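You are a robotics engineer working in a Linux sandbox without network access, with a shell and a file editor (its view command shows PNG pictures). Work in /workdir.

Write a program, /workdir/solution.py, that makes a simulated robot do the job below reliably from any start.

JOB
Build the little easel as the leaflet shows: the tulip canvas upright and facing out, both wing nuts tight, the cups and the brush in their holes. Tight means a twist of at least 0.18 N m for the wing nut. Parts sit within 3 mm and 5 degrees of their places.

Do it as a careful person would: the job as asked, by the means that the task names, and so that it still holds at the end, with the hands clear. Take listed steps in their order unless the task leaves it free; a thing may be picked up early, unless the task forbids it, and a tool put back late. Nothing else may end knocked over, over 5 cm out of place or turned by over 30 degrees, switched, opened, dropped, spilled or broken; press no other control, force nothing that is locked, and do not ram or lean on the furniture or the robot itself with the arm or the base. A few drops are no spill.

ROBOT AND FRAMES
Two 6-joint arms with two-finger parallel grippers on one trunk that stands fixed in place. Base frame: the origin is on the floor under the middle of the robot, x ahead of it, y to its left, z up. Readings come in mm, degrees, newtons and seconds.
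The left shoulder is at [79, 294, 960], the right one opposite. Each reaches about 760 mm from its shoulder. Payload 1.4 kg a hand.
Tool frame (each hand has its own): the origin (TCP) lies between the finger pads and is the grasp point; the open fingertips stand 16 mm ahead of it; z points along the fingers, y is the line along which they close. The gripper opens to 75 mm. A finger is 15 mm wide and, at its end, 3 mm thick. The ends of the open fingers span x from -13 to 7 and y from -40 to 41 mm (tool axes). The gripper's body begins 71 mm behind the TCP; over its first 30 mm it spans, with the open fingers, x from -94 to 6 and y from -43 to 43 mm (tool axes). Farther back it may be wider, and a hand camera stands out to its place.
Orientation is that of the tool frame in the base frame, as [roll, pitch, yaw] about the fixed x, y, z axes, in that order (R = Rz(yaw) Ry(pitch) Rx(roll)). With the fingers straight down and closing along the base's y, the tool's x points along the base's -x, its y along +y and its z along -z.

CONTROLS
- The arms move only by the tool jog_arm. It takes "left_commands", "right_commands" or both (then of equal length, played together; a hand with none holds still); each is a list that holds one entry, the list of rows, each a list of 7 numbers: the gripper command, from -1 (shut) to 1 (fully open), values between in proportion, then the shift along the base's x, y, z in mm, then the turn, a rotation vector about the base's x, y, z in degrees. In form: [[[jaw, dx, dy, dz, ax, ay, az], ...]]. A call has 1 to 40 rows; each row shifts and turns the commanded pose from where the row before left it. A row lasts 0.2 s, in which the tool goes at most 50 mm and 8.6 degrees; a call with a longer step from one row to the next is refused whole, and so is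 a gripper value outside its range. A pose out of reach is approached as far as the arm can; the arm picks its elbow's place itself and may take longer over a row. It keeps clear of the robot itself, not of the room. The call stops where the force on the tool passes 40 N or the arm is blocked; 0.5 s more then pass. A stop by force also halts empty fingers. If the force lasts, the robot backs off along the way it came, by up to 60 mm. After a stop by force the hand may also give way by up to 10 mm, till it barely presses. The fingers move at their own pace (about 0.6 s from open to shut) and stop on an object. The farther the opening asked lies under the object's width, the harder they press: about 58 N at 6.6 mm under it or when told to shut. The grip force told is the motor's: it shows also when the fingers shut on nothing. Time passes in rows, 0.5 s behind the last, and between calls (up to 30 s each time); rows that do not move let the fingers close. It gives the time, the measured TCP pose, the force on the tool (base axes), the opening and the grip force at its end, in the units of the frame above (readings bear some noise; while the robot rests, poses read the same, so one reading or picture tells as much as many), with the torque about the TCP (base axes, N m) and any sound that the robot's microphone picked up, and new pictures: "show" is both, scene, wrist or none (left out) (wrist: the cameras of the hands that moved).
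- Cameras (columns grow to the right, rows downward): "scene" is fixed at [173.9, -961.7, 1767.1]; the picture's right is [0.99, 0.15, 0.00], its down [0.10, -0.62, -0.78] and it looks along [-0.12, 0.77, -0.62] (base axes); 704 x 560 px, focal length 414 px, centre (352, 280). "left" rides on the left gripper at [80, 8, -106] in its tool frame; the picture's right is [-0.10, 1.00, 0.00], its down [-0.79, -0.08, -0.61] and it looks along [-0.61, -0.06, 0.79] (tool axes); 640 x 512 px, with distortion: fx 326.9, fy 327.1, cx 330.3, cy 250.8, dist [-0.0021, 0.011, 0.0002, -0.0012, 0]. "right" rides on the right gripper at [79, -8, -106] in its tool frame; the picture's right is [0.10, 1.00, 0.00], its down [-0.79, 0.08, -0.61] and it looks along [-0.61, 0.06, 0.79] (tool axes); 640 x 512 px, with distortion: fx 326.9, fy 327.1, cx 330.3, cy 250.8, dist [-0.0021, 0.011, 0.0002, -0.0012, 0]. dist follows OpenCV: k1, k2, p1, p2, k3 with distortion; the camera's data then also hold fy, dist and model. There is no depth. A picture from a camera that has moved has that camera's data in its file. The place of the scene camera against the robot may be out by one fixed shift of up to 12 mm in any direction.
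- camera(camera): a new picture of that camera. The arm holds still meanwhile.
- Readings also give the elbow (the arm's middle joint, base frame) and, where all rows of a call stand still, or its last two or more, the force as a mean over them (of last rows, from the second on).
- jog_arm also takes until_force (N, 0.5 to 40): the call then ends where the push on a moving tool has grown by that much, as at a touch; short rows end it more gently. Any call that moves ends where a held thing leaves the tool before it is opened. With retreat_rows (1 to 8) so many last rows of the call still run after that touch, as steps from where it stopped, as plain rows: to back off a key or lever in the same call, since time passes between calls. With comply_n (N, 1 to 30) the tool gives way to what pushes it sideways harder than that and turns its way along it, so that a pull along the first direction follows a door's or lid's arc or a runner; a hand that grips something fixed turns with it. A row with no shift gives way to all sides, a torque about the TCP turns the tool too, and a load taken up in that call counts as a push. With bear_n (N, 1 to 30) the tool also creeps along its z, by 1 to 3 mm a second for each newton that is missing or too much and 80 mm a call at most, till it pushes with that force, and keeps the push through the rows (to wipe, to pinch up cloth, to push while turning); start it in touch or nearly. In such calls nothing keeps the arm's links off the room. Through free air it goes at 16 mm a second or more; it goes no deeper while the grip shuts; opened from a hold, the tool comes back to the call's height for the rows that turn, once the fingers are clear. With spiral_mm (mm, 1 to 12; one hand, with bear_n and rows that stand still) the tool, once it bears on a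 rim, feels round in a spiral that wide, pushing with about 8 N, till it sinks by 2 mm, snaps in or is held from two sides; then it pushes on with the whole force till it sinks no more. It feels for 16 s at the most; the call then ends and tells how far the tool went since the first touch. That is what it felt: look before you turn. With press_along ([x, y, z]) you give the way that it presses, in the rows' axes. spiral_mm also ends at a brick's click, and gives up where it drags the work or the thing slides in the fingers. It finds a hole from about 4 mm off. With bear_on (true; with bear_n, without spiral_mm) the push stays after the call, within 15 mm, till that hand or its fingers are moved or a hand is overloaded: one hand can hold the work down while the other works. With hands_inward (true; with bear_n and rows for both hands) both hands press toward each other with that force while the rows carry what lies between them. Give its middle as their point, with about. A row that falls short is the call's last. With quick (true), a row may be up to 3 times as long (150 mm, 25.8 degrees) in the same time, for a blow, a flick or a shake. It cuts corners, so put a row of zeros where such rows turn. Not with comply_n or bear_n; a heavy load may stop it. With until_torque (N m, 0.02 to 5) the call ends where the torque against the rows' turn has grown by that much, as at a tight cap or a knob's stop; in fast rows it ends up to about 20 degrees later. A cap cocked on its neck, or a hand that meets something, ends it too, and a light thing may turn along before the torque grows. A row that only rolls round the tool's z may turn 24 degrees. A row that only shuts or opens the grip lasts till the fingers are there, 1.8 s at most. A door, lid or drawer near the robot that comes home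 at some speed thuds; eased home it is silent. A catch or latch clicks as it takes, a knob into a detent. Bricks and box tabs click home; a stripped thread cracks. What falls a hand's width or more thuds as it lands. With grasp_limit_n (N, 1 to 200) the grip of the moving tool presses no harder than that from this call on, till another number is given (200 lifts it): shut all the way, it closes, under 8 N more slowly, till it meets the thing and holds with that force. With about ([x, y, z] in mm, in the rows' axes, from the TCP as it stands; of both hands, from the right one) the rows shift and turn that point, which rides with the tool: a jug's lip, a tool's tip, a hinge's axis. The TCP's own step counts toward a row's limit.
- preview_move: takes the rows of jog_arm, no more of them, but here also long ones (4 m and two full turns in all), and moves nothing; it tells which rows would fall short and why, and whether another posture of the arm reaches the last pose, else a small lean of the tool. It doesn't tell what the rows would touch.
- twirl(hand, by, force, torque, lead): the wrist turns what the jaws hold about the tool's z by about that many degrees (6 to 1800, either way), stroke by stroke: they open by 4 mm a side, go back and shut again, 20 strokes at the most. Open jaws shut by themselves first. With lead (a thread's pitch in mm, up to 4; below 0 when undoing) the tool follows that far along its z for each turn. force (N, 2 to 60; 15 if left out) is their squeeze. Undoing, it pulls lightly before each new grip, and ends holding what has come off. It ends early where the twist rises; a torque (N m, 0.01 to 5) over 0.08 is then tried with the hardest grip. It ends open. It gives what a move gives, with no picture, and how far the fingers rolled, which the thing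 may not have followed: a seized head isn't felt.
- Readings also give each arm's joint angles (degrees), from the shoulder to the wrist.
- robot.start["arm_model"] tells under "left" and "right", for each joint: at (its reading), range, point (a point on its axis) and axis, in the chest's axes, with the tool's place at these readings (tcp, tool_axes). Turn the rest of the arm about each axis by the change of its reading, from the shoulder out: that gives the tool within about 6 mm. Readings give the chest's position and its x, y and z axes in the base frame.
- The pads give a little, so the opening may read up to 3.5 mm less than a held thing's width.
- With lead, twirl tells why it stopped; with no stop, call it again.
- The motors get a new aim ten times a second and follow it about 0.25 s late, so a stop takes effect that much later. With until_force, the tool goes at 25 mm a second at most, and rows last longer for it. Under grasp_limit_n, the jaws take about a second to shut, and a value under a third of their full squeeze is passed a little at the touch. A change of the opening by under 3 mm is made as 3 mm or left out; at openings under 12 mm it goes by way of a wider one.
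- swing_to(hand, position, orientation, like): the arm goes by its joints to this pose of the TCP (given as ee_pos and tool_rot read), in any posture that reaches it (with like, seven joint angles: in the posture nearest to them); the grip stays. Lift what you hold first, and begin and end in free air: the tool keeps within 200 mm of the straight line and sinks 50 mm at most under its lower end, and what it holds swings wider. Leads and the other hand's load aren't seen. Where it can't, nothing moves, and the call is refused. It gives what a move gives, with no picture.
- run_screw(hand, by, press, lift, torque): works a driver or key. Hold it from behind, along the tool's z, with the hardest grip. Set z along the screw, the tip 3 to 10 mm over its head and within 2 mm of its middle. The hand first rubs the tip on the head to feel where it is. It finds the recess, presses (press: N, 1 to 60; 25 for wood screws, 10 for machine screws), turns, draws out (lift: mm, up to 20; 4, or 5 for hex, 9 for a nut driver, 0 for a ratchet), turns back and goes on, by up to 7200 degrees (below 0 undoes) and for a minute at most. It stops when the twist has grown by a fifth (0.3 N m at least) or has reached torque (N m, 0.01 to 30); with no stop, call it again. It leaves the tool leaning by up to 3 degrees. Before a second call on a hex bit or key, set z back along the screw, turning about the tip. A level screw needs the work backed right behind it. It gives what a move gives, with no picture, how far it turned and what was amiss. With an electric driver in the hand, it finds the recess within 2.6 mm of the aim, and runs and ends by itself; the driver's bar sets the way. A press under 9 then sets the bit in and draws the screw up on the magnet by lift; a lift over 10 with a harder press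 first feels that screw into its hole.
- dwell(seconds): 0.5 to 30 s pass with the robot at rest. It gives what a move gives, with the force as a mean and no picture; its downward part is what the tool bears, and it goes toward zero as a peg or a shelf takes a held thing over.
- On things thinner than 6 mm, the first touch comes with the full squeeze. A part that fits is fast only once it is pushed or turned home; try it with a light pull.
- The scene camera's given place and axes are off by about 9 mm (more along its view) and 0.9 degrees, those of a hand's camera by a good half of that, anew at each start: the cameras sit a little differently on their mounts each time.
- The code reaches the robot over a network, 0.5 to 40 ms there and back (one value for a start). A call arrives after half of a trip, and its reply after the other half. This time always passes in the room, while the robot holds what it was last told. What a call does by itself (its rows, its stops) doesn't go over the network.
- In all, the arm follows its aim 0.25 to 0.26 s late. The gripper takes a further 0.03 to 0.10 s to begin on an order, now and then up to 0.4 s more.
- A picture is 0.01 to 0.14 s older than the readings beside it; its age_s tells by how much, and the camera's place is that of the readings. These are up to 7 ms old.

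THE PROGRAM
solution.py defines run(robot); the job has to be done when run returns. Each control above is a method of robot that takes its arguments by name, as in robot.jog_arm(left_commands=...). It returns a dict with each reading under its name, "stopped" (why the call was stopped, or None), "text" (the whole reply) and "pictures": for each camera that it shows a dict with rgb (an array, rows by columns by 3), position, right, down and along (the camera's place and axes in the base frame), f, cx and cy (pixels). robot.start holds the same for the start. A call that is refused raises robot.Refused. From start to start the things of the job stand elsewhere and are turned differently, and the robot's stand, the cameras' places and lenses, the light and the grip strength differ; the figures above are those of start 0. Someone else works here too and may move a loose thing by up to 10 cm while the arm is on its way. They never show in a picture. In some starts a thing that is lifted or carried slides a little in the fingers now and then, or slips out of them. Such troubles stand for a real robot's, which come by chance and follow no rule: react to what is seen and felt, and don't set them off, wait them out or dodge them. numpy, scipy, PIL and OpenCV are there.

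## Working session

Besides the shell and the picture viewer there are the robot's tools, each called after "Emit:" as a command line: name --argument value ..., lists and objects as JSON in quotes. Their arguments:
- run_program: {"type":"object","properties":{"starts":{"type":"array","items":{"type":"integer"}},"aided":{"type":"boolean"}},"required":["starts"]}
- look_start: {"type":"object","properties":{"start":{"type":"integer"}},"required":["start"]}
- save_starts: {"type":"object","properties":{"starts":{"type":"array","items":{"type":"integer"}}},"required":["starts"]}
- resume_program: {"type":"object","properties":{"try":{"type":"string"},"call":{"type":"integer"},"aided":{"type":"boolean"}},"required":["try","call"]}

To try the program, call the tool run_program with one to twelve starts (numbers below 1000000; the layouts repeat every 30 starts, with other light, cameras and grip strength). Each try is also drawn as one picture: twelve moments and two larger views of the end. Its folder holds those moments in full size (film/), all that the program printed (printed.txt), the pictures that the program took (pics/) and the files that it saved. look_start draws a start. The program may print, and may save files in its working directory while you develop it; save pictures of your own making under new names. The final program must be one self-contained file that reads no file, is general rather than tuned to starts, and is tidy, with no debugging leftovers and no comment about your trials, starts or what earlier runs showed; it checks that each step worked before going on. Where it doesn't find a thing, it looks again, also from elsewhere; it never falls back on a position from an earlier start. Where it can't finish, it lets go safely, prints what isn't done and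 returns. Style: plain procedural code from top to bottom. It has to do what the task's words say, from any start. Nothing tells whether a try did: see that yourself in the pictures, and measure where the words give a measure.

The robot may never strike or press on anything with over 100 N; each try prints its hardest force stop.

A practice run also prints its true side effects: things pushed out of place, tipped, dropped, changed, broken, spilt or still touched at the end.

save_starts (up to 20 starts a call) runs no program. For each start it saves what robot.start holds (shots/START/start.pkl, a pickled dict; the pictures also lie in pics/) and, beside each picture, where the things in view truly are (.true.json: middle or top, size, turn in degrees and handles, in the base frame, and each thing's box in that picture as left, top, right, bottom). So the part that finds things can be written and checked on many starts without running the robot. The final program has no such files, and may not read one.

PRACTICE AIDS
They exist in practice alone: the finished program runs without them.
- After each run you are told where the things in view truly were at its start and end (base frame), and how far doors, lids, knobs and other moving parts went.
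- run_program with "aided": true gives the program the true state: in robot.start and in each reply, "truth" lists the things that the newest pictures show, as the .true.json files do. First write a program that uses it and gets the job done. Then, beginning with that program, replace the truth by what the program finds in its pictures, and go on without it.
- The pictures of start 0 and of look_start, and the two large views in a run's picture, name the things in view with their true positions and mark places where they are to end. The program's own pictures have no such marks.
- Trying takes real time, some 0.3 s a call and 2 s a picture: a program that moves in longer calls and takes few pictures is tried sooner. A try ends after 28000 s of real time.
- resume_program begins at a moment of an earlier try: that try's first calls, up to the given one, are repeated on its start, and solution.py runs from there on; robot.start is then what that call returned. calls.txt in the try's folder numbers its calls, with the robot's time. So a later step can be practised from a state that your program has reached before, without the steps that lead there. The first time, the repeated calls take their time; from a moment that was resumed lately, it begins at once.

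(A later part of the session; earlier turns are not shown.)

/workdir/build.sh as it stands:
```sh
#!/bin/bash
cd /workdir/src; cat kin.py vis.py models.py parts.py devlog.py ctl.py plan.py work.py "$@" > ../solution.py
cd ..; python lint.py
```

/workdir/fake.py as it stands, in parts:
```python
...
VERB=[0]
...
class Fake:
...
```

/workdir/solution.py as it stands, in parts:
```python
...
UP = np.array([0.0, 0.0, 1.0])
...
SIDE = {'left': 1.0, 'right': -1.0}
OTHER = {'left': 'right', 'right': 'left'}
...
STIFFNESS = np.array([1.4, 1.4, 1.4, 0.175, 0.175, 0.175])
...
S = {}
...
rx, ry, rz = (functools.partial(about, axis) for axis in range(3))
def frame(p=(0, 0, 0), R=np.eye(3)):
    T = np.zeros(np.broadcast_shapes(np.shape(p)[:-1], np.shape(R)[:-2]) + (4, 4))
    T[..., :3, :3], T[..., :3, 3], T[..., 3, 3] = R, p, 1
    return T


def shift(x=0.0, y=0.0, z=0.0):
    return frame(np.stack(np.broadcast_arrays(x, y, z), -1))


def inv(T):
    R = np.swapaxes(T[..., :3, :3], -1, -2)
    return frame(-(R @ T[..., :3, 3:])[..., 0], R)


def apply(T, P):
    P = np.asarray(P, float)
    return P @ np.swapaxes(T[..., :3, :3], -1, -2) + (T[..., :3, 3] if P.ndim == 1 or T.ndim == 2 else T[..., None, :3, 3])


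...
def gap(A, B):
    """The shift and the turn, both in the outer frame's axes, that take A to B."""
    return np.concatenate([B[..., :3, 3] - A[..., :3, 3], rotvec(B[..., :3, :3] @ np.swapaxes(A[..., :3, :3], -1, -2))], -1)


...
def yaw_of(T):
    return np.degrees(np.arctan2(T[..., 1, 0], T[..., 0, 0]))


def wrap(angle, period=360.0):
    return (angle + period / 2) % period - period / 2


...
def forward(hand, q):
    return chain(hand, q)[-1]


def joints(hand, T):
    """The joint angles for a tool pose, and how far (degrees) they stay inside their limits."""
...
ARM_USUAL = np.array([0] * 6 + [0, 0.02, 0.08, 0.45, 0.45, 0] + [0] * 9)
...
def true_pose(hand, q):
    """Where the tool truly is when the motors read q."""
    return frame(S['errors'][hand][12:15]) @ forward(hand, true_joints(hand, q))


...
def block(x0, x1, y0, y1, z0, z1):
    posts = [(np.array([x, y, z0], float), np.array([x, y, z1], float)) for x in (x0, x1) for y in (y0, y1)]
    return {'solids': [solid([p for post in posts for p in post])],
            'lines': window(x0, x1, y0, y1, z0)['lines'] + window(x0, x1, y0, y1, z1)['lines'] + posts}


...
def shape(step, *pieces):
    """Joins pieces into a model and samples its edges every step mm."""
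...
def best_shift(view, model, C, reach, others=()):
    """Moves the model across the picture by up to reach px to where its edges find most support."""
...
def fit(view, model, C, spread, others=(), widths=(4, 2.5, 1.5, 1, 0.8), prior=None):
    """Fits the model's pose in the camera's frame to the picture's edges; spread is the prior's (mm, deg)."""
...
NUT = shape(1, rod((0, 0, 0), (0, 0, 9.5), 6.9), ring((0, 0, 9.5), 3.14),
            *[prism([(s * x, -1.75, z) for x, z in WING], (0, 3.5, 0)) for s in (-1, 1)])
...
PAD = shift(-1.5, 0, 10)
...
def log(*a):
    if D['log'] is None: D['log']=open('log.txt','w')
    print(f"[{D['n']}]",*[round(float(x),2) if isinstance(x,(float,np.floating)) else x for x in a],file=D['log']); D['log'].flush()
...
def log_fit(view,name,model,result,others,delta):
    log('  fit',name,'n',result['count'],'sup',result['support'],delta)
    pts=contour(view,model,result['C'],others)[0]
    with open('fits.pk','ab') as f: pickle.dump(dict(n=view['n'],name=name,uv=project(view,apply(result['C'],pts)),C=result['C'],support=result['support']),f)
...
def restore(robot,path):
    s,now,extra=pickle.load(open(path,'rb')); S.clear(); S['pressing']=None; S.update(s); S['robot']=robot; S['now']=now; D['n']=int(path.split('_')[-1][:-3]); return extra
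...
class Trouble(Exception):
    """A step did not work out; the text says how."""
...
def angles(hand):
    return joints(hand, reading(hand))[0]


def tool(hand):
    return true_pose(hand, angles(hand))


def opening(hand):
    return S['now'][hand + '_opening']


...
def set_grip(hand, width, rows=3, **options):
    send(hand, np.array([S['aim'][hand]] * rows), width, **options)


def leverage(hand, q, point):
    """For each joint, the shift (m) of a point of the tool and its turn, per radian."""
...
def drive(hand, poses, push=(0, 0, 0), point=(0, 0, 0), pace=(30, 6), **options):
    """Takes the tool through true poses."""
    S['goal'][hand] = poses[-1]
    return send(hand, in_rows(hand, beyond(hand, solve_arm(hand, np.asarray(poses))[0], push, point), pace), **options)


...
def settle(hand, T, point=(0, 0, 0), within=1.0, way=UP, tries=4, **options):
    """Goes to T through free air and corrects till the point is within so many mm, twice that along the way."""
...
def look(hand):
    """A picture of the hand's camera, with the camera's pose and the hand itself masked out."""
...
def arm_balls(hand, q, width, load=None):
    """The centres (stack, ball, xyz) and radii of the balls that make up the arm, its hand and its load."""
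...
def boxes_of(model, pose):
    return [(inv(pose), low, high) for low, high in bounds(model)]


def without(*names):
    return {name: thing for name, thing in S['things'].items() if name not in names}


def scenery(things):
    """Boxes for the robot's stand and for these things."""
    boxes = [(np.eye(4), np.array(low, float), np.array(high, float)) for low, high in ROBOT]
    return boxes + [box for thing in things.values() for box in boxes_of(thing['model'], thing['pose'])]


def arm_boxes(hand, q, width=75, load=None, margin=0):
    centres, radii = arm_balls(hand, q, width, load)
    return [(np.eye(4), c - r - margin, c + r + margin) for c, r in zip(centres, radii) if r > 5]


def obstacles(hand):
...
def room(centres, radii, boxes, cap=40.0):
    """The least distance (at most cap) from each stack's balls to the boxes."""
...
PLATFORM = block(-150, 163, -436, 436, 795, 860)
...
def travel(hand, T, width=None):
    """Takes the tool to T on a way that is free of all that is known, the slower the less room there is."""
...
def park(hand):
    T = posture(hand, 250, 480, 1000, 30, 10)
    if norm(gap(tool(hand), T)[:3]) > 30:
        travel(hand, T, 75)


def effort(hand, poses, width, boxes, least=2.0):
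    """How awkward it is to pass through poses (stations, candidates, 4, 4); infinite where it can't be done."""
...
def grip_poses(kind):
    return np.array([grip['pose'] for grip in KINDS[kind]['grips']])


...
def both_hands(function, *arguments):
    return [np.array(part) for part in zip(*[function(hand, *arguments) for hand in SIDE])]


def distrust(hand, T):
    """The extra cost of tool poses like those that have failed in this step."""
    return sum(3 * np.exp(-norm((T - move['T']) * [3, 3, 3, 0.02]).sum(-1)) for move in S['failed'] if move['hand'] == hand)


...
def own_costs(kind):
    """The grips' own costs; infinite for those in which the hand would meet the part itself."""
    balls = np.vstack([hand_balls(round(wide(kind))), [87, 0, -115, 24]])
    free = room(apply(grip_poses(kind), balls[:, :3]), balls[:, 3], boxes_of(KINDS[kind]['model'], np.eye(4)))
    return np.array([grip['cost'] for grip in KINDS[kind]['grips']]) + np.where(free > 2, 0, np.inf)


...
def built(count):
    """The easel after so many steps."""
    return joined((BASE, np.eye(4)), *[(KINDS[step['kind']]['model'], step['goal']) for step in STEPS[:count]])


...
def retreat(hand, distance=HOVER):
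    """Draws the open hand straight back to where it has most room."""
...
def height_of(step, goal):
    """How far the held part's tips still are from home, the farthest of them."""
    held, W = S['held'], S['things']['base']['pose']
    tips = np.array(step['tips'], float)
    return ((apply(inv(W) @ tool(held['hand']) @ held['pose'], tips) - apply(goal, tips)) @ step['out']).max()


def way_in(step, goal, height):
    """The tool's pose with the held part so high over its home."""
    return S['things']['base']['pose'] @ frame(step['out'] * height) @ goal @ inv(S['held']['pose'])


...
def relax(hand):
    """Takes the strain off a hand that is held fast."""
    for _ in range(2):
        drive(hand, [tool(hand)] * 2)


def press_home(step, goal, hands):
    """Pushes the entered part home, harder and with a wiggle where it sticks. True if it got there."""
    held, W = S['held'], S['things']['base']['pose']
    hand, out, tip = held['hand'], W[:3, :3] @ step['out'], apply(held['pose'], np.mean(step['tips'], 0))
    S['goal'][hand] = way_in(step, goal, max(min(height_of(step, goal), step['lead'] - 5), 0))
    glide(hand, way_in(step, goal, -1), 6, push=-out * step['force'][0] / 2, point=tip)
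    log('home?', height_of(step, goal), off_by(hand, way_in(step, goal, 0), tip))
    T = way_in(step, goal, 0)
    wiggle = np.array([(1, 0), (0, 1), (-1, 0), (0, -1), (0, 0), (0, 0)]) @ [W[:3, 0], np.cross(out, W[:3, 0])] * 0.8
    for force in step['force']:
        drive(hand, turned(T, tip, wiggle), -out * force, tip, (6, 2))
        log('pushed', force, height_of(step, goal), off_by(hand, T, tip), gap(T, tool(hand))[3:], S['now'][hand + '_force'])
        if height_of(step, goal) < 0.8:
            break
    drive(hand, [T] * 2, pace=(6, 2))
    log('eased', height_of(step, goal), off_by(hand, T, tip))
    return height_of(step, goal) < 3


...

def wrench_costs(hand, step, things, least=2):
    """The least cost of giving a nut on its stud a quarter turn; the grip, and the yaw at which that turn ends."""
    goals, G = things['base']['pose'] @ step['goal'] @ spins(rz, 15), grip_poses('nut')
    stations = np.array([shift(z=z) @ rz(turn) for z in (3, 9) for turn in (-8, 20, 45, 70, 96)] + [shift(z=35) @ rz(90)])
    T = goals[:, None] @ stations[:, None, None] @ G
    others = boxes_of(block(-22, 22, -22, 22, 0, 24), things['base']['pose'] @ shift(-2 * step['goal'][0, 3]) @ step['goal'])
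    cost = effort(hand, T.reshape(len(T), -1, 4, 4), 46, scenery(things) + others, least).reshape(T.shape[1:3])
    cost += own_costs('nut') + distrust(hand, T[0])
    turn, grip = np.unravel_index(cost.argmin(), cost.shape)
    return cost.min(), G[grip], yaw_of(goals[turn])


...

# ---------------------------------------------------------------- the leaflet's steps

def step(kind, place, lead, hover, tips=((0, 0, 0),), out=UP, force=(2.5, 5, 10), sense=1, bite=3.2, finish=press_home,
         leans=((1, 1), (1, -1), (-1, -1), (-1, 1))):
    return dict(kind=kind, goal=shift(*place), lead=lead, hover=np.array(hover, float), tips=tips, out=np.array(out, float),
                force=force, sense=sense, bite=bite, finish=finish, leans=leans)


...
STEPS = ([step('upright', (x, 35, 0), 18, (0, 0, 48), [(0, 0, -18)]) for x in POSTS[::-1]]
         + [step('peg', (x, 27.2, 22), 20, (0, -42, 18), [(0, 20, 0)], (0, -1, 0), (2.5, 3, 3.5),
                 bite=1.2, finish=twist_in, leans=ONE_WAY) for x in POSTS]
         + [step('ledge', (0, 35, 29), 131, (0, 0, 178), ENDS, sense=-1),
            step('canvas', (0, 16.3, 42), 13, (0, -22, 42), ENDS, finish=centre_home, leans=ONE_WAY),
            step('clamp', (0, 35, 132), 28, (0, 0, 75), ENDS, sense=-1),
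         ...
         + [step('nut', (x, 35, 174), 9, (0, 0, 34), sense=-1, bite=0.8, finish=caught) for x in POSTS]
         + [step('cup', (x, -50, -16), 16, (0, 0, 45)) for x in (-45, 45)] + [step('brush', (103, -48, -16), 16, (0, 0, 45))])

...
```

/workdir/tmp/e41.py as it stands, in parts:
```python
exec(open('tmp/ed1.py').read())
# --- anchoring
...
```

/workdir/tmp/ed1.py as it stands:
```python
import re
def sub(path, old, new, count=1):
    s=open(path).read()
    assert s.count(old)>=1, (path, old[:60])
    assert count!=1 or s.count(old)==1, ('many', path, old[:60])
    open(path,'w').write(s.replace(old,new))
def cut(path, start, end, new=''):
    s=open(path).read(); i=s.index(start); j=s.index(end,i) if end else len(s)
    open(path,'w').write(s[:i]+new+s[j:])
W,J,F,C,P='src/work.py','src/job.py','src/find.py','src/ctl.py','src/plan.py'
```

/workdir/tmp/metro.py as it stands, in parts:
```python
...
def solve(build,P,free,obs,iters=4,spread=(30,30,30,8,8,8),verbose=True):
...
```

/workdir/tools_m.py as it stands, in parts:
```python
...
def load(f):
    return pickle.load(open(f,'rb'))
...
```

```bash
cd /workdir && export OMP_NUM_THREADS=1; rm -rf src_bak4; cp -r src src_bak4; cat > tmp/e10.py <<'E'
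exec(open('tmp/ed1.py').read())
sub(W,"[step('cup', (x, -50, -16), 16, (0, 0, 45)) for x in (-45, 45)] + [step('brush', (103, -48, -16), 16, (0, 0, 45))]",
      "[step('cup', (x, -50, -20), 20, (0, 0, 48)) for x in (-45, 45)] + [step('brush', (103, -48, -20), 20, (0, 0, 48))]")
sub(W,"    drive(hand, [T] * 2, pace=(6, 2))\n","    drive(hand, [way_in(step, goal, min(height_of(step, goal), 0))] * 2, -out / 2, tip, (6, 2))\n")
sub(P,'''    centres, radii = arm_balls(hand, q, width, load)
    height = centres[..., 2] - radii - floor
    return np.minimum(room(centres, radii, boxes), (height + np.where(radii < 4, 8, 0)).min(1))
''','''    """The room round the arm. The robot shuns its platform by its own readings, so the arm as read must be clear of that too."""
    centres, radii = arm_balls(hand, q, width, load)
    height = centres[..., 2] - radii - floor + np.where(radii < 4, 8, 0)
    as_read = apply(forward(hand, q) @ inv(true_pose(hand, q)), centres[:, radii > 12])
    return np.min([room(centres, radii, boxes), height.min(1), room(as_read, radii[radii > 12], boxes_of(PLATFORM, np.eye(4)))], 0)
''')
cut(W,"def wrench_costs(","# ---------------------------------------------------------------- the leaflet's steps",'''def wrench_costs(hand, step, things, least=2, ends=np.arange(0, 360, 15), span=90):
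    """The least cost of turning a nut on its stud by span degrees, so that the grip ends at one of these yaws; that grip and yaw."""
    W, G = things['base']['pose'], grip_poses('nut')
    stations = np.array([shift(z=z) @ rz(turn) for z in (3, 9) for turn in np.linspace(-8, span + 6, 5)] + [shift(z=35) @ rz(span)])
    T = frame(apply(W, step['goal'][:3, 3])) @ rz(ends)[:, None] @ stations[:, None, None] @ G
    others = boxes_of(block(-22, 22, -22, 22, 0, 24), W @ shift(-2 * step['goal'][0, 3]) @ step['goal'])
    cost = effort(hand, T.reshape(len(T), -1, 4, 4), 46, scenery(things) + others, least).reshape(T.shape[1:3])
    cost += own_costs('nut') + distrust(hand, T[0])
    turn, grip = np.unravel_index(cost.argmin(), cost.shape)
    return cost.min(), G[grip], ends[turn]


def reach_nut(name, step, ends, span):
    """Takes the hand that can best turn the nut so to just over it. Gives that hand, its grip and the yaw to end at, or None."""
    costs, grips, ends = both_hands(wrench_costs, step, without(name), 2, ends, span)
    log('wrench', costs, ends)
    if np.isinf(costs.min()):
        return None
    hand, grip, end = list(SIDE)[costs.argmin()], grips[costs.argmin()], ends[costs.argmin()]
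    at = S['things']['base']['pose'] @ S['things'][name]['seat']
    S['failed'].append(dict(hand=hand, T=frame(at[:3, 3]) @ rz(end - 8) @ grip))
    park(OTHER[hand])
    travel(hand, frame(at[:3, 3] + 25 * UP) @ rz(end + span) @ grip, 46)
    S['failed'].pop()
    return hand, grip, end


def note_nut(name, pose):
    S['things'][name].update(pose=pose, seat=inv(S['things']['base']['pose']) @ pose)


def see_nut(hand, name, sure=0.62):
    """Notes where the nut stands and how it is turned; other turns are tried unless the fit is sure. True if it is there."""
    view, pose = look(hand), S['things']['base']['pose'] @ S['things'][name]['seat']
    prior = inv(view['pose']) @ pose
    best = fit(view, NUT, best_shift(view, NUT, prior, 6), [2, 2, 1, 0.5, 0.5, 1.5], (), (3, 2, 1.5, 1, 0.8), prior)
    if best['support'] < sure:
        starts = [best_shift(view, NUT, prior @ rz(turn), 12) for turn in range(0, 180, 12)]
        other = max((fit(view, NUT, start, [3, 3, 1, 0.5, 0.5, 5]) for start in starts), key=lambda r: r['support'])
        best = other if other['support'] > best['support'] + 0.04 else best
    seen = view['pose'] @ best['C']
    log_fit(view, 'nut', NUT, best, (), gap(pose, seen))
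    note_nut(name, frame(seen[:3, 3]) @ rz(yaw_of(seen)) if best['support'] > 0.55 else pose)
    return best['support'] > 0.55


def grip_nut(hand, name, grip, yaw):
    """Shuts the fingers on the nut with the grip at that yaw. Gives the nut's place."""
    at = frame(S['things'][name]['pose'][:3, 3])
    settle(hand, at @ rz(yaw) @ grip, inv(grip)[:3, 3], 1.2, tries=2)
    set_grip(hand, 0, 2, grasp_limit_n=200)
    return at


def free_nut(hand, name, grip, start, then=()):
    """Opens the fingers and goes on through the poses then. Notes how far they have turned the nut since that yaw."""
    thing, turn = S['things'][name], wrap(start - yaw_of(tool(hand) @ inv(grip)))
    note_nut(name, thing['pose'] @ rz(-turn))
    thing['turned'] = thing.get('turned', 0) + turn
    drive(hand, [tool(hand)] * 3 + list(then), pace=(30, 8), width=46)


def twist_on(hand):
    """The clockwise torque (N m) of the fingers, from how far the soft joints trail their command."""
    q = angles(hand)
    J = leverage(hand, q, PAD[:3, 3]) / STIFFNESS[:, None]
    usual = np.diag(np.square(0.25 / np.array([5, 5, 5, 0.08, 0.08, 2])))
    return -np.linalg.solve(J.T @ J + usual, J.T @ (joints(hand, S['aim'][hand])[0] - q))[5]


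def run_down(name, step):
    """Gives the nut quarter turns, held by its hub and by its wing tips in turn, till it bites. False if it isn't on the stud."""
    plan, misses = reach_nut(name, step, np.arange(0, 360, 15), 90), 0
    if plan is None:
        raise Trouble('there is no room to turn the ' + name)
    hand, grip, end = plan
    for stroke in range(32):
        seen = see_nut(hand, name)
        start = min(end + 12 + (yaw_of(S['things'][name]['pose']) - end - 12) % 90, end + 96)
        at = grip_nut(hand, name, grip, start)
        misses = misses + 1 if opening(hand) < 9 else 0
        free = misses or drive(hand, at @ rz(np.linspace(start, end, 13)[1:]) @ grip, pace=(30, 8), until_torque=0.15)
        yaw = end + wrap(yaw_of(tool(hand) @ inv(grip)) - end)
        log('stroke', start - end, yaw - end, opening(hand), twist_on(hand))
        if misses > 2 or not misses and (not free or yaw > end + 1.3):
            break
        free_nut(hand, name, grip, start, at @ rz(np.linspace(yaw, end + 90, 13)) @ grip)
    relax(hand)
    free_nut(hand, name, grip, start)
    retreat(hand, 25)
    return see_nut(hand, name, 1) or seen or not misses


def tighten(name, step):
    """Turns the nut on by its wing tips, bit by bit. True if it takes twice the twist asked for, or keeps on taking half again."""
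    start = yaw_of(S['things'][name]['pose']) + 94
    plan = reach_nut(name, step, start - np.array([30, 210]), 30)
    if plan is None:
        return False
    (hand, grip, end), pose = plan, S['things'][name]['pose']
    see_nut(hand, name)
    start = end + 30 + np.clip(wrap(yaw_of(S['things'][name]['pose']) - yaw_of(pose), 180), -6, 6)
    at, twists, tight = grip_nut(hand, name, grip, start), [0, 0, 0], False
    for yaw in np.arange(start - 3, end - 7, -3):
        if tight or opening(hand) < 26 or not drive(hand, [at @ rz(yaw) @ grip] * 3):
            break
        twists.append(twist_on(hand))
        log('tighten', start - yaw, opening(hand), twists[-1], S['now'][hand + '_ft_torque'][2])
        tight = (twists[-1] > 0.42 or min(twists[-4:]) > 0.32) and S['now'][hand + '_ft_torque'][2] > 0.2
    relax(hand)
    free_nut(hand, name, grip, start)
    retreat(hand, 25)
    see_nut(hand, name, 1)
    return tight


def screw_down(name, step):
    """Runs the nut down and tightens it. False if it isn't on the stud."""
    for attempt in range(9):
        if attempt % 3 == 0 and not run_down(name, step):
            return False
        if tighten(name, step) and S['things'][name]['turned'] > 1200:
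            log('screwed', S['things'][name]['turned'])
            return True
    raise Trouble('the ' + name + ' could not be tightened')


''')
E
python tmp/e10.py; ./build.sh find.py job.py; cat > tmp/tipf.py <<'E'
exec(open('solution.py').read())
import glob
restore(None,'runs/042_start23/state_894.pk'); S['errors']={h:ARM_USUAL.copy() for h in SIDE}; S['failed']=[]
for site in [(390,20,-90),(430,0,-90),(410,150,-100),(385,-180,-80),(440,-100,-110),(420,100,-70)]:
    W=shift(site[0],site[1],766)@rz(site[2])
    for st in STEPS[10:12]:
        things={'base':{'model':built(10),'pose':W}}
        q=both_hands(wrench_costs,st,things,2)[0]
        r=[both_hands(wrench_costs,st,things,2,y-np.array([30,210]),30)[0].min() for y in range(0,180,15)]
        print(site,q.round(1),np.round(r,1))
E
time python tmp/tipf.py
```

```text
(390, 20, -90) [1.  1.4] [1.  1.  1.2 1.1 1.1 1.1 1.1 2.1 0.9 0.9 0.9 0.9]
(390, 20, -90) [1.2 1.1] [1.1 1.1 1.  0.9 0.9 0.9 0.9 1.5 1.  1.  1.  1. ]
(430, 0, -90) [1.1 1.5] [1.  1.1 1.3 1.2 1.1 1.2 1.4 inf 1.1 0.9 1.  1. ]
(430, 0, -90) [2.2 1.1] [1.3 1.1 1.  1.  1.  1.  1.  inf 2.1 1.2 1.1 1.2]
(410, 150, -100) [ 1. inf] [0.9 0.9 1.  1.1 1.8 inf inf 2.9 1.8 1.1 1.  0.9]
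(410, 150, -100) [1.  1.5] [0.9 1.  1.1 1.2 1.1 1.  1.1 3.4 1.1 1.  0.9 0.9]
(385, -180, -80) [1.8 1. ] [1.1 1.  0.9 0.9 0.9 1.  1.1 1.9 1.1 1.  1.1 1.3]
(385, -180, -80) [inf  1.] [1.  0.9 0.9 0.9 1.  1.1 1.9 3.  2.  1.7 1.4 1.1]
(440, -100, -110) [inf 1.2] [1.5 1.1 1.  1.  1.  0.9 1.3 inf inf 1.4 1.2 1.3]
(440, -100, -110) [inf  1.] [1.  0.9 0.9 0.9 0.9 0.8 1.3 inf inf 1.9 1.6 1.3]
(420, 100, -70) [ 1. inf] [0.9 1.  1.  1.2 1.5 1.5 3.2 2.1 1.2 0.8 0.8 0.9]
(420, 100, -70) [1.1 1.7] [1.  1.1 1.3 1.2 1.2 1.3 1.7 inf 1.1 0.8 0.9 1. ]
real	0m1.657s
user	0m1.609s
sys	0m0.048s
```

```bash
cd /workdir && export OMP_NUM_THREADS=1; cat > tmp/e11.py <<'E'
exec(open('tmp/ed1.py').read())
cut(W,"def tighten(","    relax(hand)\n    free_nut(hand, name, grip, start)\n    retreat(hand, 25)\n    see_nut(hand, name, 1)",'''def tighten(name, step):
    """Turns the nut on bit by bit, by its wing tips or else by its hub. True once it takes about twice the twist asked for."""
    before = yaw_of(S['things'][name]['pose'])
    for across, span, width in ((94, 30, 26), (0, 60, 9)):
        plan = reach_nut(name, step, before + across - span - np.array([0, 180]), span)
        if plan:
            break
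    else:
        return False
    hand, grip, end = plan
    see_nut(hand, name)
    start = end + span + np.clip(wrap(yaw_of(S['things'][name]['pose']) - before, 180), -6, 6)
    at, twists, tight = grip_nut(hand, name, grip, start), [0, 0, 0], False
    for yaw in np.arange(start - 3, end - 7, -3):
        if tight or opening(hand) < width or not drive(hand, [at @ rz(yaw) @ grip] * 3):
            break
        twists.append(twist_on(hand))
        log('tighten', start - yaw, opening(hand), twists[-1], S['now'][hand + '_ft_torque'][2])
        tight = (twists[-1] > 0.42 or min(twists[-4:]) > 0.32) and S['now'][hand + '_ft_torque'][2] > 0.2
''')
sub(W,"@ grip, 46)\n    S['failed'].pop()\n","@ grip, 46)\n")
sub(W,"    thing['turned'] = thing.get('turned', 0) + turn\n","    thing['turned'] = thing.get('turned', 0) + turn\n    S['failed'] = S['failed'] if turn < 20 else []\n")
E
python tmp/e11.py; ./build.sh find.py job.py; cat sim.py | head -80; cat simall.sh
```

```text
# offline planning test: python sim.py 0,1,2 [v]
exec(open('/workdir/fake.py').read())
def layout(k):
    now={'time':0}
    for h in SIDE:
        P=posture(h,250,480,1000,30,10); now.update({h+'_ee_pos':P[:3,3],h+'_tool_rot':Rotation.from_matrix(P[:3,:3]).as_euler('xyz',degrees=True),h+'_opening':75,h+'_gripper_force':0})
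    begin(Fake(now)); S['things'],S['table']=pickle.load(open(f'layouts/{k}.pk','rb'))
    v=pickle.load(open('tmp/cal_35.pk','rb'))[2][-1]
    for h in SIDE: S['blank'][h]=dict({k:v[k] for k in ('fx','fy','cx','cy','dist')},hand=h); S['blank'][h]['blocked']=np.zeros((512,640),np.uint8); S['blank'][h]['blocked']=cover(S['blank'][h],gripper(75),inv(S['mount'][h]),3)
def follow_base(*a): return True
def is_there(*a): return True
def see_fitted(view,name,step):
    t=S['things'][name]; t['looks']=t.get('looks',0)+1
    return frame(step['out']*(14 if t['looks']==1 else 0))@step['goal'],S['things']['base']['pose']
def study_base(*a): pass
def screw_down(name,step):
    c=both_hands(wrench_costs,step,without(name))[0]; OUT.append('wrench%.0f/%.0f'%tuple(c)); assert np.isfinite(c.min()); return True
def hunt(name): S['doubts'].discard(name)
def insert(step,goal,hands): settle(hands[0],way_in(step,goal,step['lead'])); glide(hands[0],way_in(step,goal,{'washer':3,'peg':14}.get(step['kind'],0)))
def watch(*a): return []
OUT=[]
def log(*a):
    if VERB[0] and a[0] not in('  settle','gripped','lifted'): print(round(time.time()-t0),*[round(float(x),2) if isinstance(x,(float,np.floating)) else x for x in a],flush=True)
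    if a[0]=='=== MOVE': OUT.append('mv(%s %s %.0f%s)'%(a[1],a[2][0],a[3],' a%d'%a[4] if a[4] else ' DRAG%s'%a[5][:2].round() if a[5] is not None and len(a[5])==3 else ''))
    if a[0]=='=== FIT': OUT.append('%s%s%.0f'%(a[1][:3],a[2][0].upper(),a[3]))
    if a[0]=='TROUBLE':
        OUT.append('[%s]'%a[1])
        if sum(o[0]=='[' for o in OUT)>2: raise a[1]
    if a[0]=='pinch': OUT.append('pinch%.0f/%.0f'%tuple(a[1]))
    if a[0]=='slid': OUT.append('slide')
def plot(extra=()):
    im=np.full((400,700,3),255,np.uint8)
    def px(P): return np.int32(np.c_[350-P[:,1]/2,440-P[:,0]/2])
    for n,t in list(S['things'].items())+list(extra):
        for b in t['model']['solids'][:(1 if n=='leaflet' else 99)]: cv2.polylines(im,[cv2.convexHull(px(apply(t['pose'],b['corners'])))],True,(0,0,0) if n else (0,0,255),1)
        if n=='base':
            for c,a,r in BASE['rings']: cv2.circle(im,tuple(px(apply(t['pose'],[c]))[0].tolist()),int(r/2),(255,0,0),1)
        cv2.putText(im,n,tuple(px(t['pose'][None,:3,3])[0].tolist()),0,.35,(0,120,0))
    cv2.rectangle(im,(350-218,440-82),(350+218,400),(128,128,128),-1)
    for x in range(200,801,100): cv2.putText(im,str(x),(0,440-x//2),0,.3,(0,0,0))
    for y in range(-600,601,100): cv2.putText(im,str(y),(340-y//2,10),0,.3,(0,0,0))
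    return im
if __name__=='__main__':
  VERB[0]=len(sys.argv)>2
  for k in map(int,sys.argv[1].split(',')):
    layout(k); t0=time.time(); OUT.clear()
    try:
        while S['done']<len(STEPS):
            if any(t["kind"]==STEPS[S['done']]['kind'] for t in S['things'].values()): finish_step()
            else: S['done']+=1; S['things']['base']=easel(S['things']['base']['pose']); OUT.append('-')
    except Trouble as e: pickle.dump({k:v for k,v in S.items() if k!='robot'},open(f'tmp/fail{k}.pk','wb')); OUT.append('FAILED %s'%e)
    print(k,'site' in S and (S['site'][:2,3].round(),round(float(yaw_of(S['site'])))),' '.join(OUT),'%.0fs'%(time.time()-t0),flush=True)
#!/bin/bash
export OMP_NUM_THREADS=1; cd /workdir
echo ${1:-$(seq 0 29)} | tr ', ' '\n\n' | xargs -P2 -I{} sh -c 'timeout 400 python sim.py {} > tmp/sim_{}.txt 2>&1'
for k in $(echo ${1:-$(seq 0 29)} | tr ',' ' '); do tail -2 tmp/sim_$k.txt | sed 's/array//; s/\[the [a-z0-9 ]* is out of reach\]/!/g'; done
```

```bash
cd /workdir && export OMP_NUM_THREADS=1; cat fake.py | head -50; cat > tmp/smoke.py <<'E'
exec(open('/workdir/fake.py').read())
import glob
VERB[0]=True
def log(*a):
    if a[0]!='  settle': print(*[round(float(x),2) if isinstance(x,(float,np.floating)) else x for x in a])
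f=sorted(glob.glob('runs/042_start23/state_4[45]*.pk'))[-1]; print(f)
s,now,extra=pickle.load(open(f,'rb')); S.clear(); S.update(s); S['robot']=Fake(now); S['now']=now; print(S['unchecked'])
real=see_nut
def see_nut(hand,name,sure=0.62): note_nut(name,S['things']['base']['pose']@S['things'][name]['seat']); return True
_sg=set_grip
def opening(hand): return 29.0
S['things'][S['unchecked']]['turned']=1500
n=[0]; _t=twist_on
def twist_on(hand): n[0]+=1; return _t(hand)+(0.03*(n[0]-32) if n[0]>32 else 0)
_send=send
def send(*a,**k):
    r=_send(*a,**k); S['now'].update(left_ft_torque=[0,0,.3],right_ft_torque=[0,0,.3]); return r
print(screw_down(S['unchecked'],STEPS[10]))
E
python tmp/smoke.py 2>&1 | awk 'NR<6 || NR>33' | cut -c1-150
```

```text
# offline kinematic stand-in, for planner tests
import sys,os,glob,time,pickle,json
os.chdir('/workdir')
FILES=['kin','vis','models','parts','devlog','ctl','plan','find','work','job']
for f in FILES:
    if os.path.exists(f'src/{f}.py'): exec(compile(open(f'src/{f}.py').read(),f'src/{f}.py','exec'))
from tools_m import *
VERB=[0]
def log(*a):
    if VERB[0]: print(*[round(float(x),2) if isinstance(x,(float,np.floating)) else x for x in a])
def log_call(*a): D['n']+=1
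def log_fit(*a): pass
def log_truth(*a): pass
def checkpoint(**k): pass
class Fake:
    class Refused(Exception): pass
    def __init__(s,now): s.now=dict(now,stopped=None,text=''); s.start=s.now; s.width=0
    def jog_arm(s,**kw):
        s.now=dict(s.now)
        for h in SIDE:
            if h+'_commands' not in kw: continue
            T=S['aim'][h].copy()
            for r in kw[h+'_commands'][0]:
                assert norm(np.array(r[1:4]))<=50 and norm(np.array(r[4:]))<=8.6,r
                T=frame(T[:3,3]+r[1:4],rot(r[4:])@T[:3,:3]); s.now['time']+=.2
            s.now[h+'_ee_pos']=T[:3,3].tolist(); s.now[h+'_tool_rot']=Rotation.from_matrix(T[:3,:3]).as_euler('xyz',degrees=True).tolist()
            s.now[h+'_opening']=max((r[0]+1)*37.5,s.width if r[0]==-1 else 0); s.now['time']+=.5
        return s.now
def look(hand):
    D['v']+=1; q=angles(hand); return dict(S['blank'][hand],hand=hand,q=q,opening=opening(hand),pose=camera_pose(hand,q),n=0)
def sight(view,name,*a,**k):
    S['robot'].width=KINDS[S['things'][name]['kind']]['grips'][0]['width']-.7; return dict(support=1,count=200,pose=S['things'][name]['pose'])
def sight_held(view,*a,**k): return dict(support=1,count=200,pose=S['held']['pose'])
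def line_up(step,hands): D['v']+=len(hands); return 2
def resume(path):
    e=restore(None,path); S['robot']=Fake(S['now']); S['now']=S['robot'].now; return e

TRUE={'easel base':('base',(0,0,-13)),'easel upright':('upright',(0,0,82.5)),'ledge peg':('peg',(0,-1,0)),'canvas ledge':('ledge',(0,-10.25,13)),'tulip canvas':('canvas',(0,0,45)),
'canvas clamp':('clamp',(0,-14.6,6)),'easel crossbar':('crossbar',(0,0,6)),'washer':('washer',(0,0,1)),'wing nut':('nut',(0,0,8)),'dipper cup':('cup',(0,0,21)),'red paintbrush':('brush',(0,0,65))}
def things_from_truth(tr):
    out={}
    for t in tr:
        if t['name'] not in TRUE: continue
        kind,c=TRUE[t['name']]; P=shift(*t['centre'])@rz(t['yaw'])@(ry(90) if kind=='upright' else np.eye(4))@inv(frame(c))
        name=kind if kind not in('upright','peg','washer','nut','cup') else kind+(' 2' if kind+' 1' in out else ' 1')
        out[name]=dict(kind=kind,model=KINDS[kind]['model'],pose=P)
    b,c=out['brush']['pose'][:3,3],out['canvas']['pose'][:3,3]
    out['rack']=dict(kind='rack',model=RACK,pose=shift(b[0],b[1],TABLE)); out['stand']=dict(kind='stand',model=STAND,pose=shift(c[0],c[1],TABLE)@rz(-90))
    out['leaflet']=dict(kind='leaflet',model=shape(10,block(-5,100,-230,230,0,80),block(40,200,-230,230,80,170),block(90,200,-230,230,170,270)),pose=shift(b[0]+105,b[1]+230,TABLE))
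    S['table']=(b[0]-348,b[1]-400,b[1]+800)
runs/042_start23/state_454.pk
nut 1
wrench [1.04 1.31] [285   0]
stroke 60.09 -0.0 29.0 -0.0
stroke 90.0 -0.0 29.0 0.0
stroke 90.0 -0.0 29.0 -0.0
stroke 90.0 -0.0 29.0 -0.0
wrench [ inf 1.84] [79. 79.]
tighten 3.0 29.0 0.03 0.3
tighten 6.0 29.0 0.06 0.3
tighten 9.0 29.0 0.09 0.3
tighten 12.0 29.0 0.12 0.3
tighten 15.0 29.0 0.15 0.3
tighten 18.0 29.0 0.18 0.3
tighten 21.0 29.0 0.21 0.3
tighten 24.0 29.0 0.24 0.3
tighten 27.0 29.0 0.27 0.3
tighten 30.0 29.0 0.3 0.3
tighten 33.0 29.0 0.33 0.3
tighten 36.0 29.0 0.36 0.3
wrench [ inf 1.06] [43. 43.]
tighten 3.0 29.0 0.39 0.3
tighten 6.0 29.0 0.42 0.3
screwed 4392.09
True
```

```bash
cd /workdir && export OMP_NUM_THREADS=1; timeout 570 ./simall.sh 5,10,17,28,11,23,27,0,12,29 | cut -c1-420
```

```text
5 (([392.,  95.]), -110) slide mv(nut 2 l 7) uprL2 mv(upright 2 l 6 DRAG[-1. 60.]) mv(upright 2 l 7) uprL2 mv(peg 1 l 8) pegL4 pinch3/inf mv(ledge r 17) mv(peg 2 r 10) pegR4 pinchinf/3 ledR3 canL2 claL3 mv(crossbar r 6) croR2 wasL5 wasR5 nutL2 wrench1/inf nutL3 wrench1/1 cupR2 cupL2 bruR1 80s
10 (([390.,  56.]), -90) mv(peg 1 r 9) slide uprL1 uprL2 pegR4 pinch3/inf mv(peg 2 l 9) pegL4 pinchinf/3 mv(ledge r 8) ledL4 canL1 claL2 mv(crossbar r 7) croR2 wasR5 wasR5 nutL3 wrench1/2 mv(nut 2 l 6 DRAG[21. 36.]) nutL4 wrench1/1 cupR2 cupR2 bruR1 92s
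17 (([ 370., -156.]), -90) mv(nut 2 r 6) uprL2 mv(upright 2 r 22 DRAG[  1. -42.]) mv(upright 2 r 9 DRAG[60.  2.]) mv(upright 2 l 6) uprL1 mv(peg 2 r 11) pegL4 pinch3/inf mv(cup 1 r 25) mv(peg 1 l 19 a-35) pegR6 pinchinf/4 ledR10 canR3 claR2 croR2 wasR4 wasR4 nutR2 wrench1/1 nutR3 wrenchinf/1 cupL2 cupR2 bruR1 159s
28 (([388.,  97.]), -90) slide uprL1 mv(upright 2 l 7 DRAG[60. -7.]) uprL2 mv(peg 2 l 9) pegL4 pinch3/inf mv(ledge r 23) mv(peg 1 l 16 a25) pegL4 pinchinf/3 ledR4 canL2 claL2 croL2 wasL5 wasR4 nutL2 wrench1/inf nutL4 wrench1/1 cupL2 cupR2 bruR1 80s
11 (([390.,  56.]), -90) slide uprL1 mv(upright 2 l 11 a16) uprL2 mv(peg 1 r 9) pegR4 pinch3/inf mv(ledge r 16) mv(peg 2 l 9) pegL4 pinchinf/3 ledR4 canL1 claL3 croR3 wasR5 wasR5 nutL3 wrench1/2 nutL4 wrench1/1 cupL2 cupR2 bruR1 64s
23 (([390.,  19.]), -90) uprL1 uprL2 pegL4 pinch3/inf mv(peg 2 l 9) pegL4 pinchinf/3 mv(ledge r 8) ledR4 canL1 claL2 croL2 wasR5 wasR5 nutL2 wrench1/1 nutL2 wrench1/1 cupR2 cupR2 bruR1 23s
27 (([398., 218.]), -70) mv(clamp l 6) slide uprL1 uprL1 mv(peg 1 r 9) pegL5 pinch3/inf mv(peg 2 l 9) pegL4 pinchinf/3 ledL5 canL2 claL2 croL3 wasL5 wasL5 nutL3 wrench1/inf mv(nut 2 r 12 a-8) nutL2 wrench1/inf cupL2 cupR2 bruR1 37s
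0 (([435.,  -4.]), -80) slide mv(peg 2 r 16 a-16) uprL1 uprL1 pegR5 pinch3/inf mv(ledge r 18) mv(peg 1 l 9) pegR4 pinchinf/3 ledR4 mv(canvas l 13 a3) canL1 claL3 croL3 wasR5 wasR5 nutL2 wrench1/2 mv(nut 1 r 7 DRAG[-27. -32.]) mv(nut 1 r 12 a16) nutR2 wrench2/1 cupR2 cupL2 bruR1 78s
12 (([405.,  36.]), -90) slide mv(peg 2 r 15 a-16) uprL1 uprL2 pegR4 pinch3/inf mv(crossbar r 18) mv(peg 1 r 12) pegR5 pinchinf/3 ledR4 canL2 claL2 croR2 wasR5 wasR5 nutL4 wrench1/2 nutR4 wrench1/1 cupL2 cupR2 bruR1 40s
29 (([405.,  56.]), -80) mv(nut 2 l 7) slide mv(nut 1 r 12 a-16) uprL1 uprL1 pegL5 pinch3/inf mv(crossbar r 16) mv(peg 2 r 9) pegR4 pinchinf/3 ledR4 mv(canvas l 12 a3) canL1 mv(clamp l 9 DRAG[-80.  -0.]) claL3 croR3 wasR6 wasR5 nutL2 wrench1/2 nutR2 wrench1/1 cupL2 cupL2 bruR1 62s
```

```bash
cd /workdir && ./build.sh find.py job.py && tail -25 solution.py | head -12
```

```text
            work_on()
            troubles.append(None)
        except (Trouble, S['robot'].Refused, ValueError) as trouble:
            log('TROUBLE', trouble, '' if isinstance(trouble, Trouble) else __import__('traceback').format_exc())
            S['upset'] = True
            troubles.append(Trouble(trouble))
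        if len(troubles) > 70 or sum(map(bool, troubles)) > 9:
            raise next(filter(None, troubles[::-1]), Trouble('the parts keep getting in each other\'s way'))


def run(robot):
    begin(robot)
```

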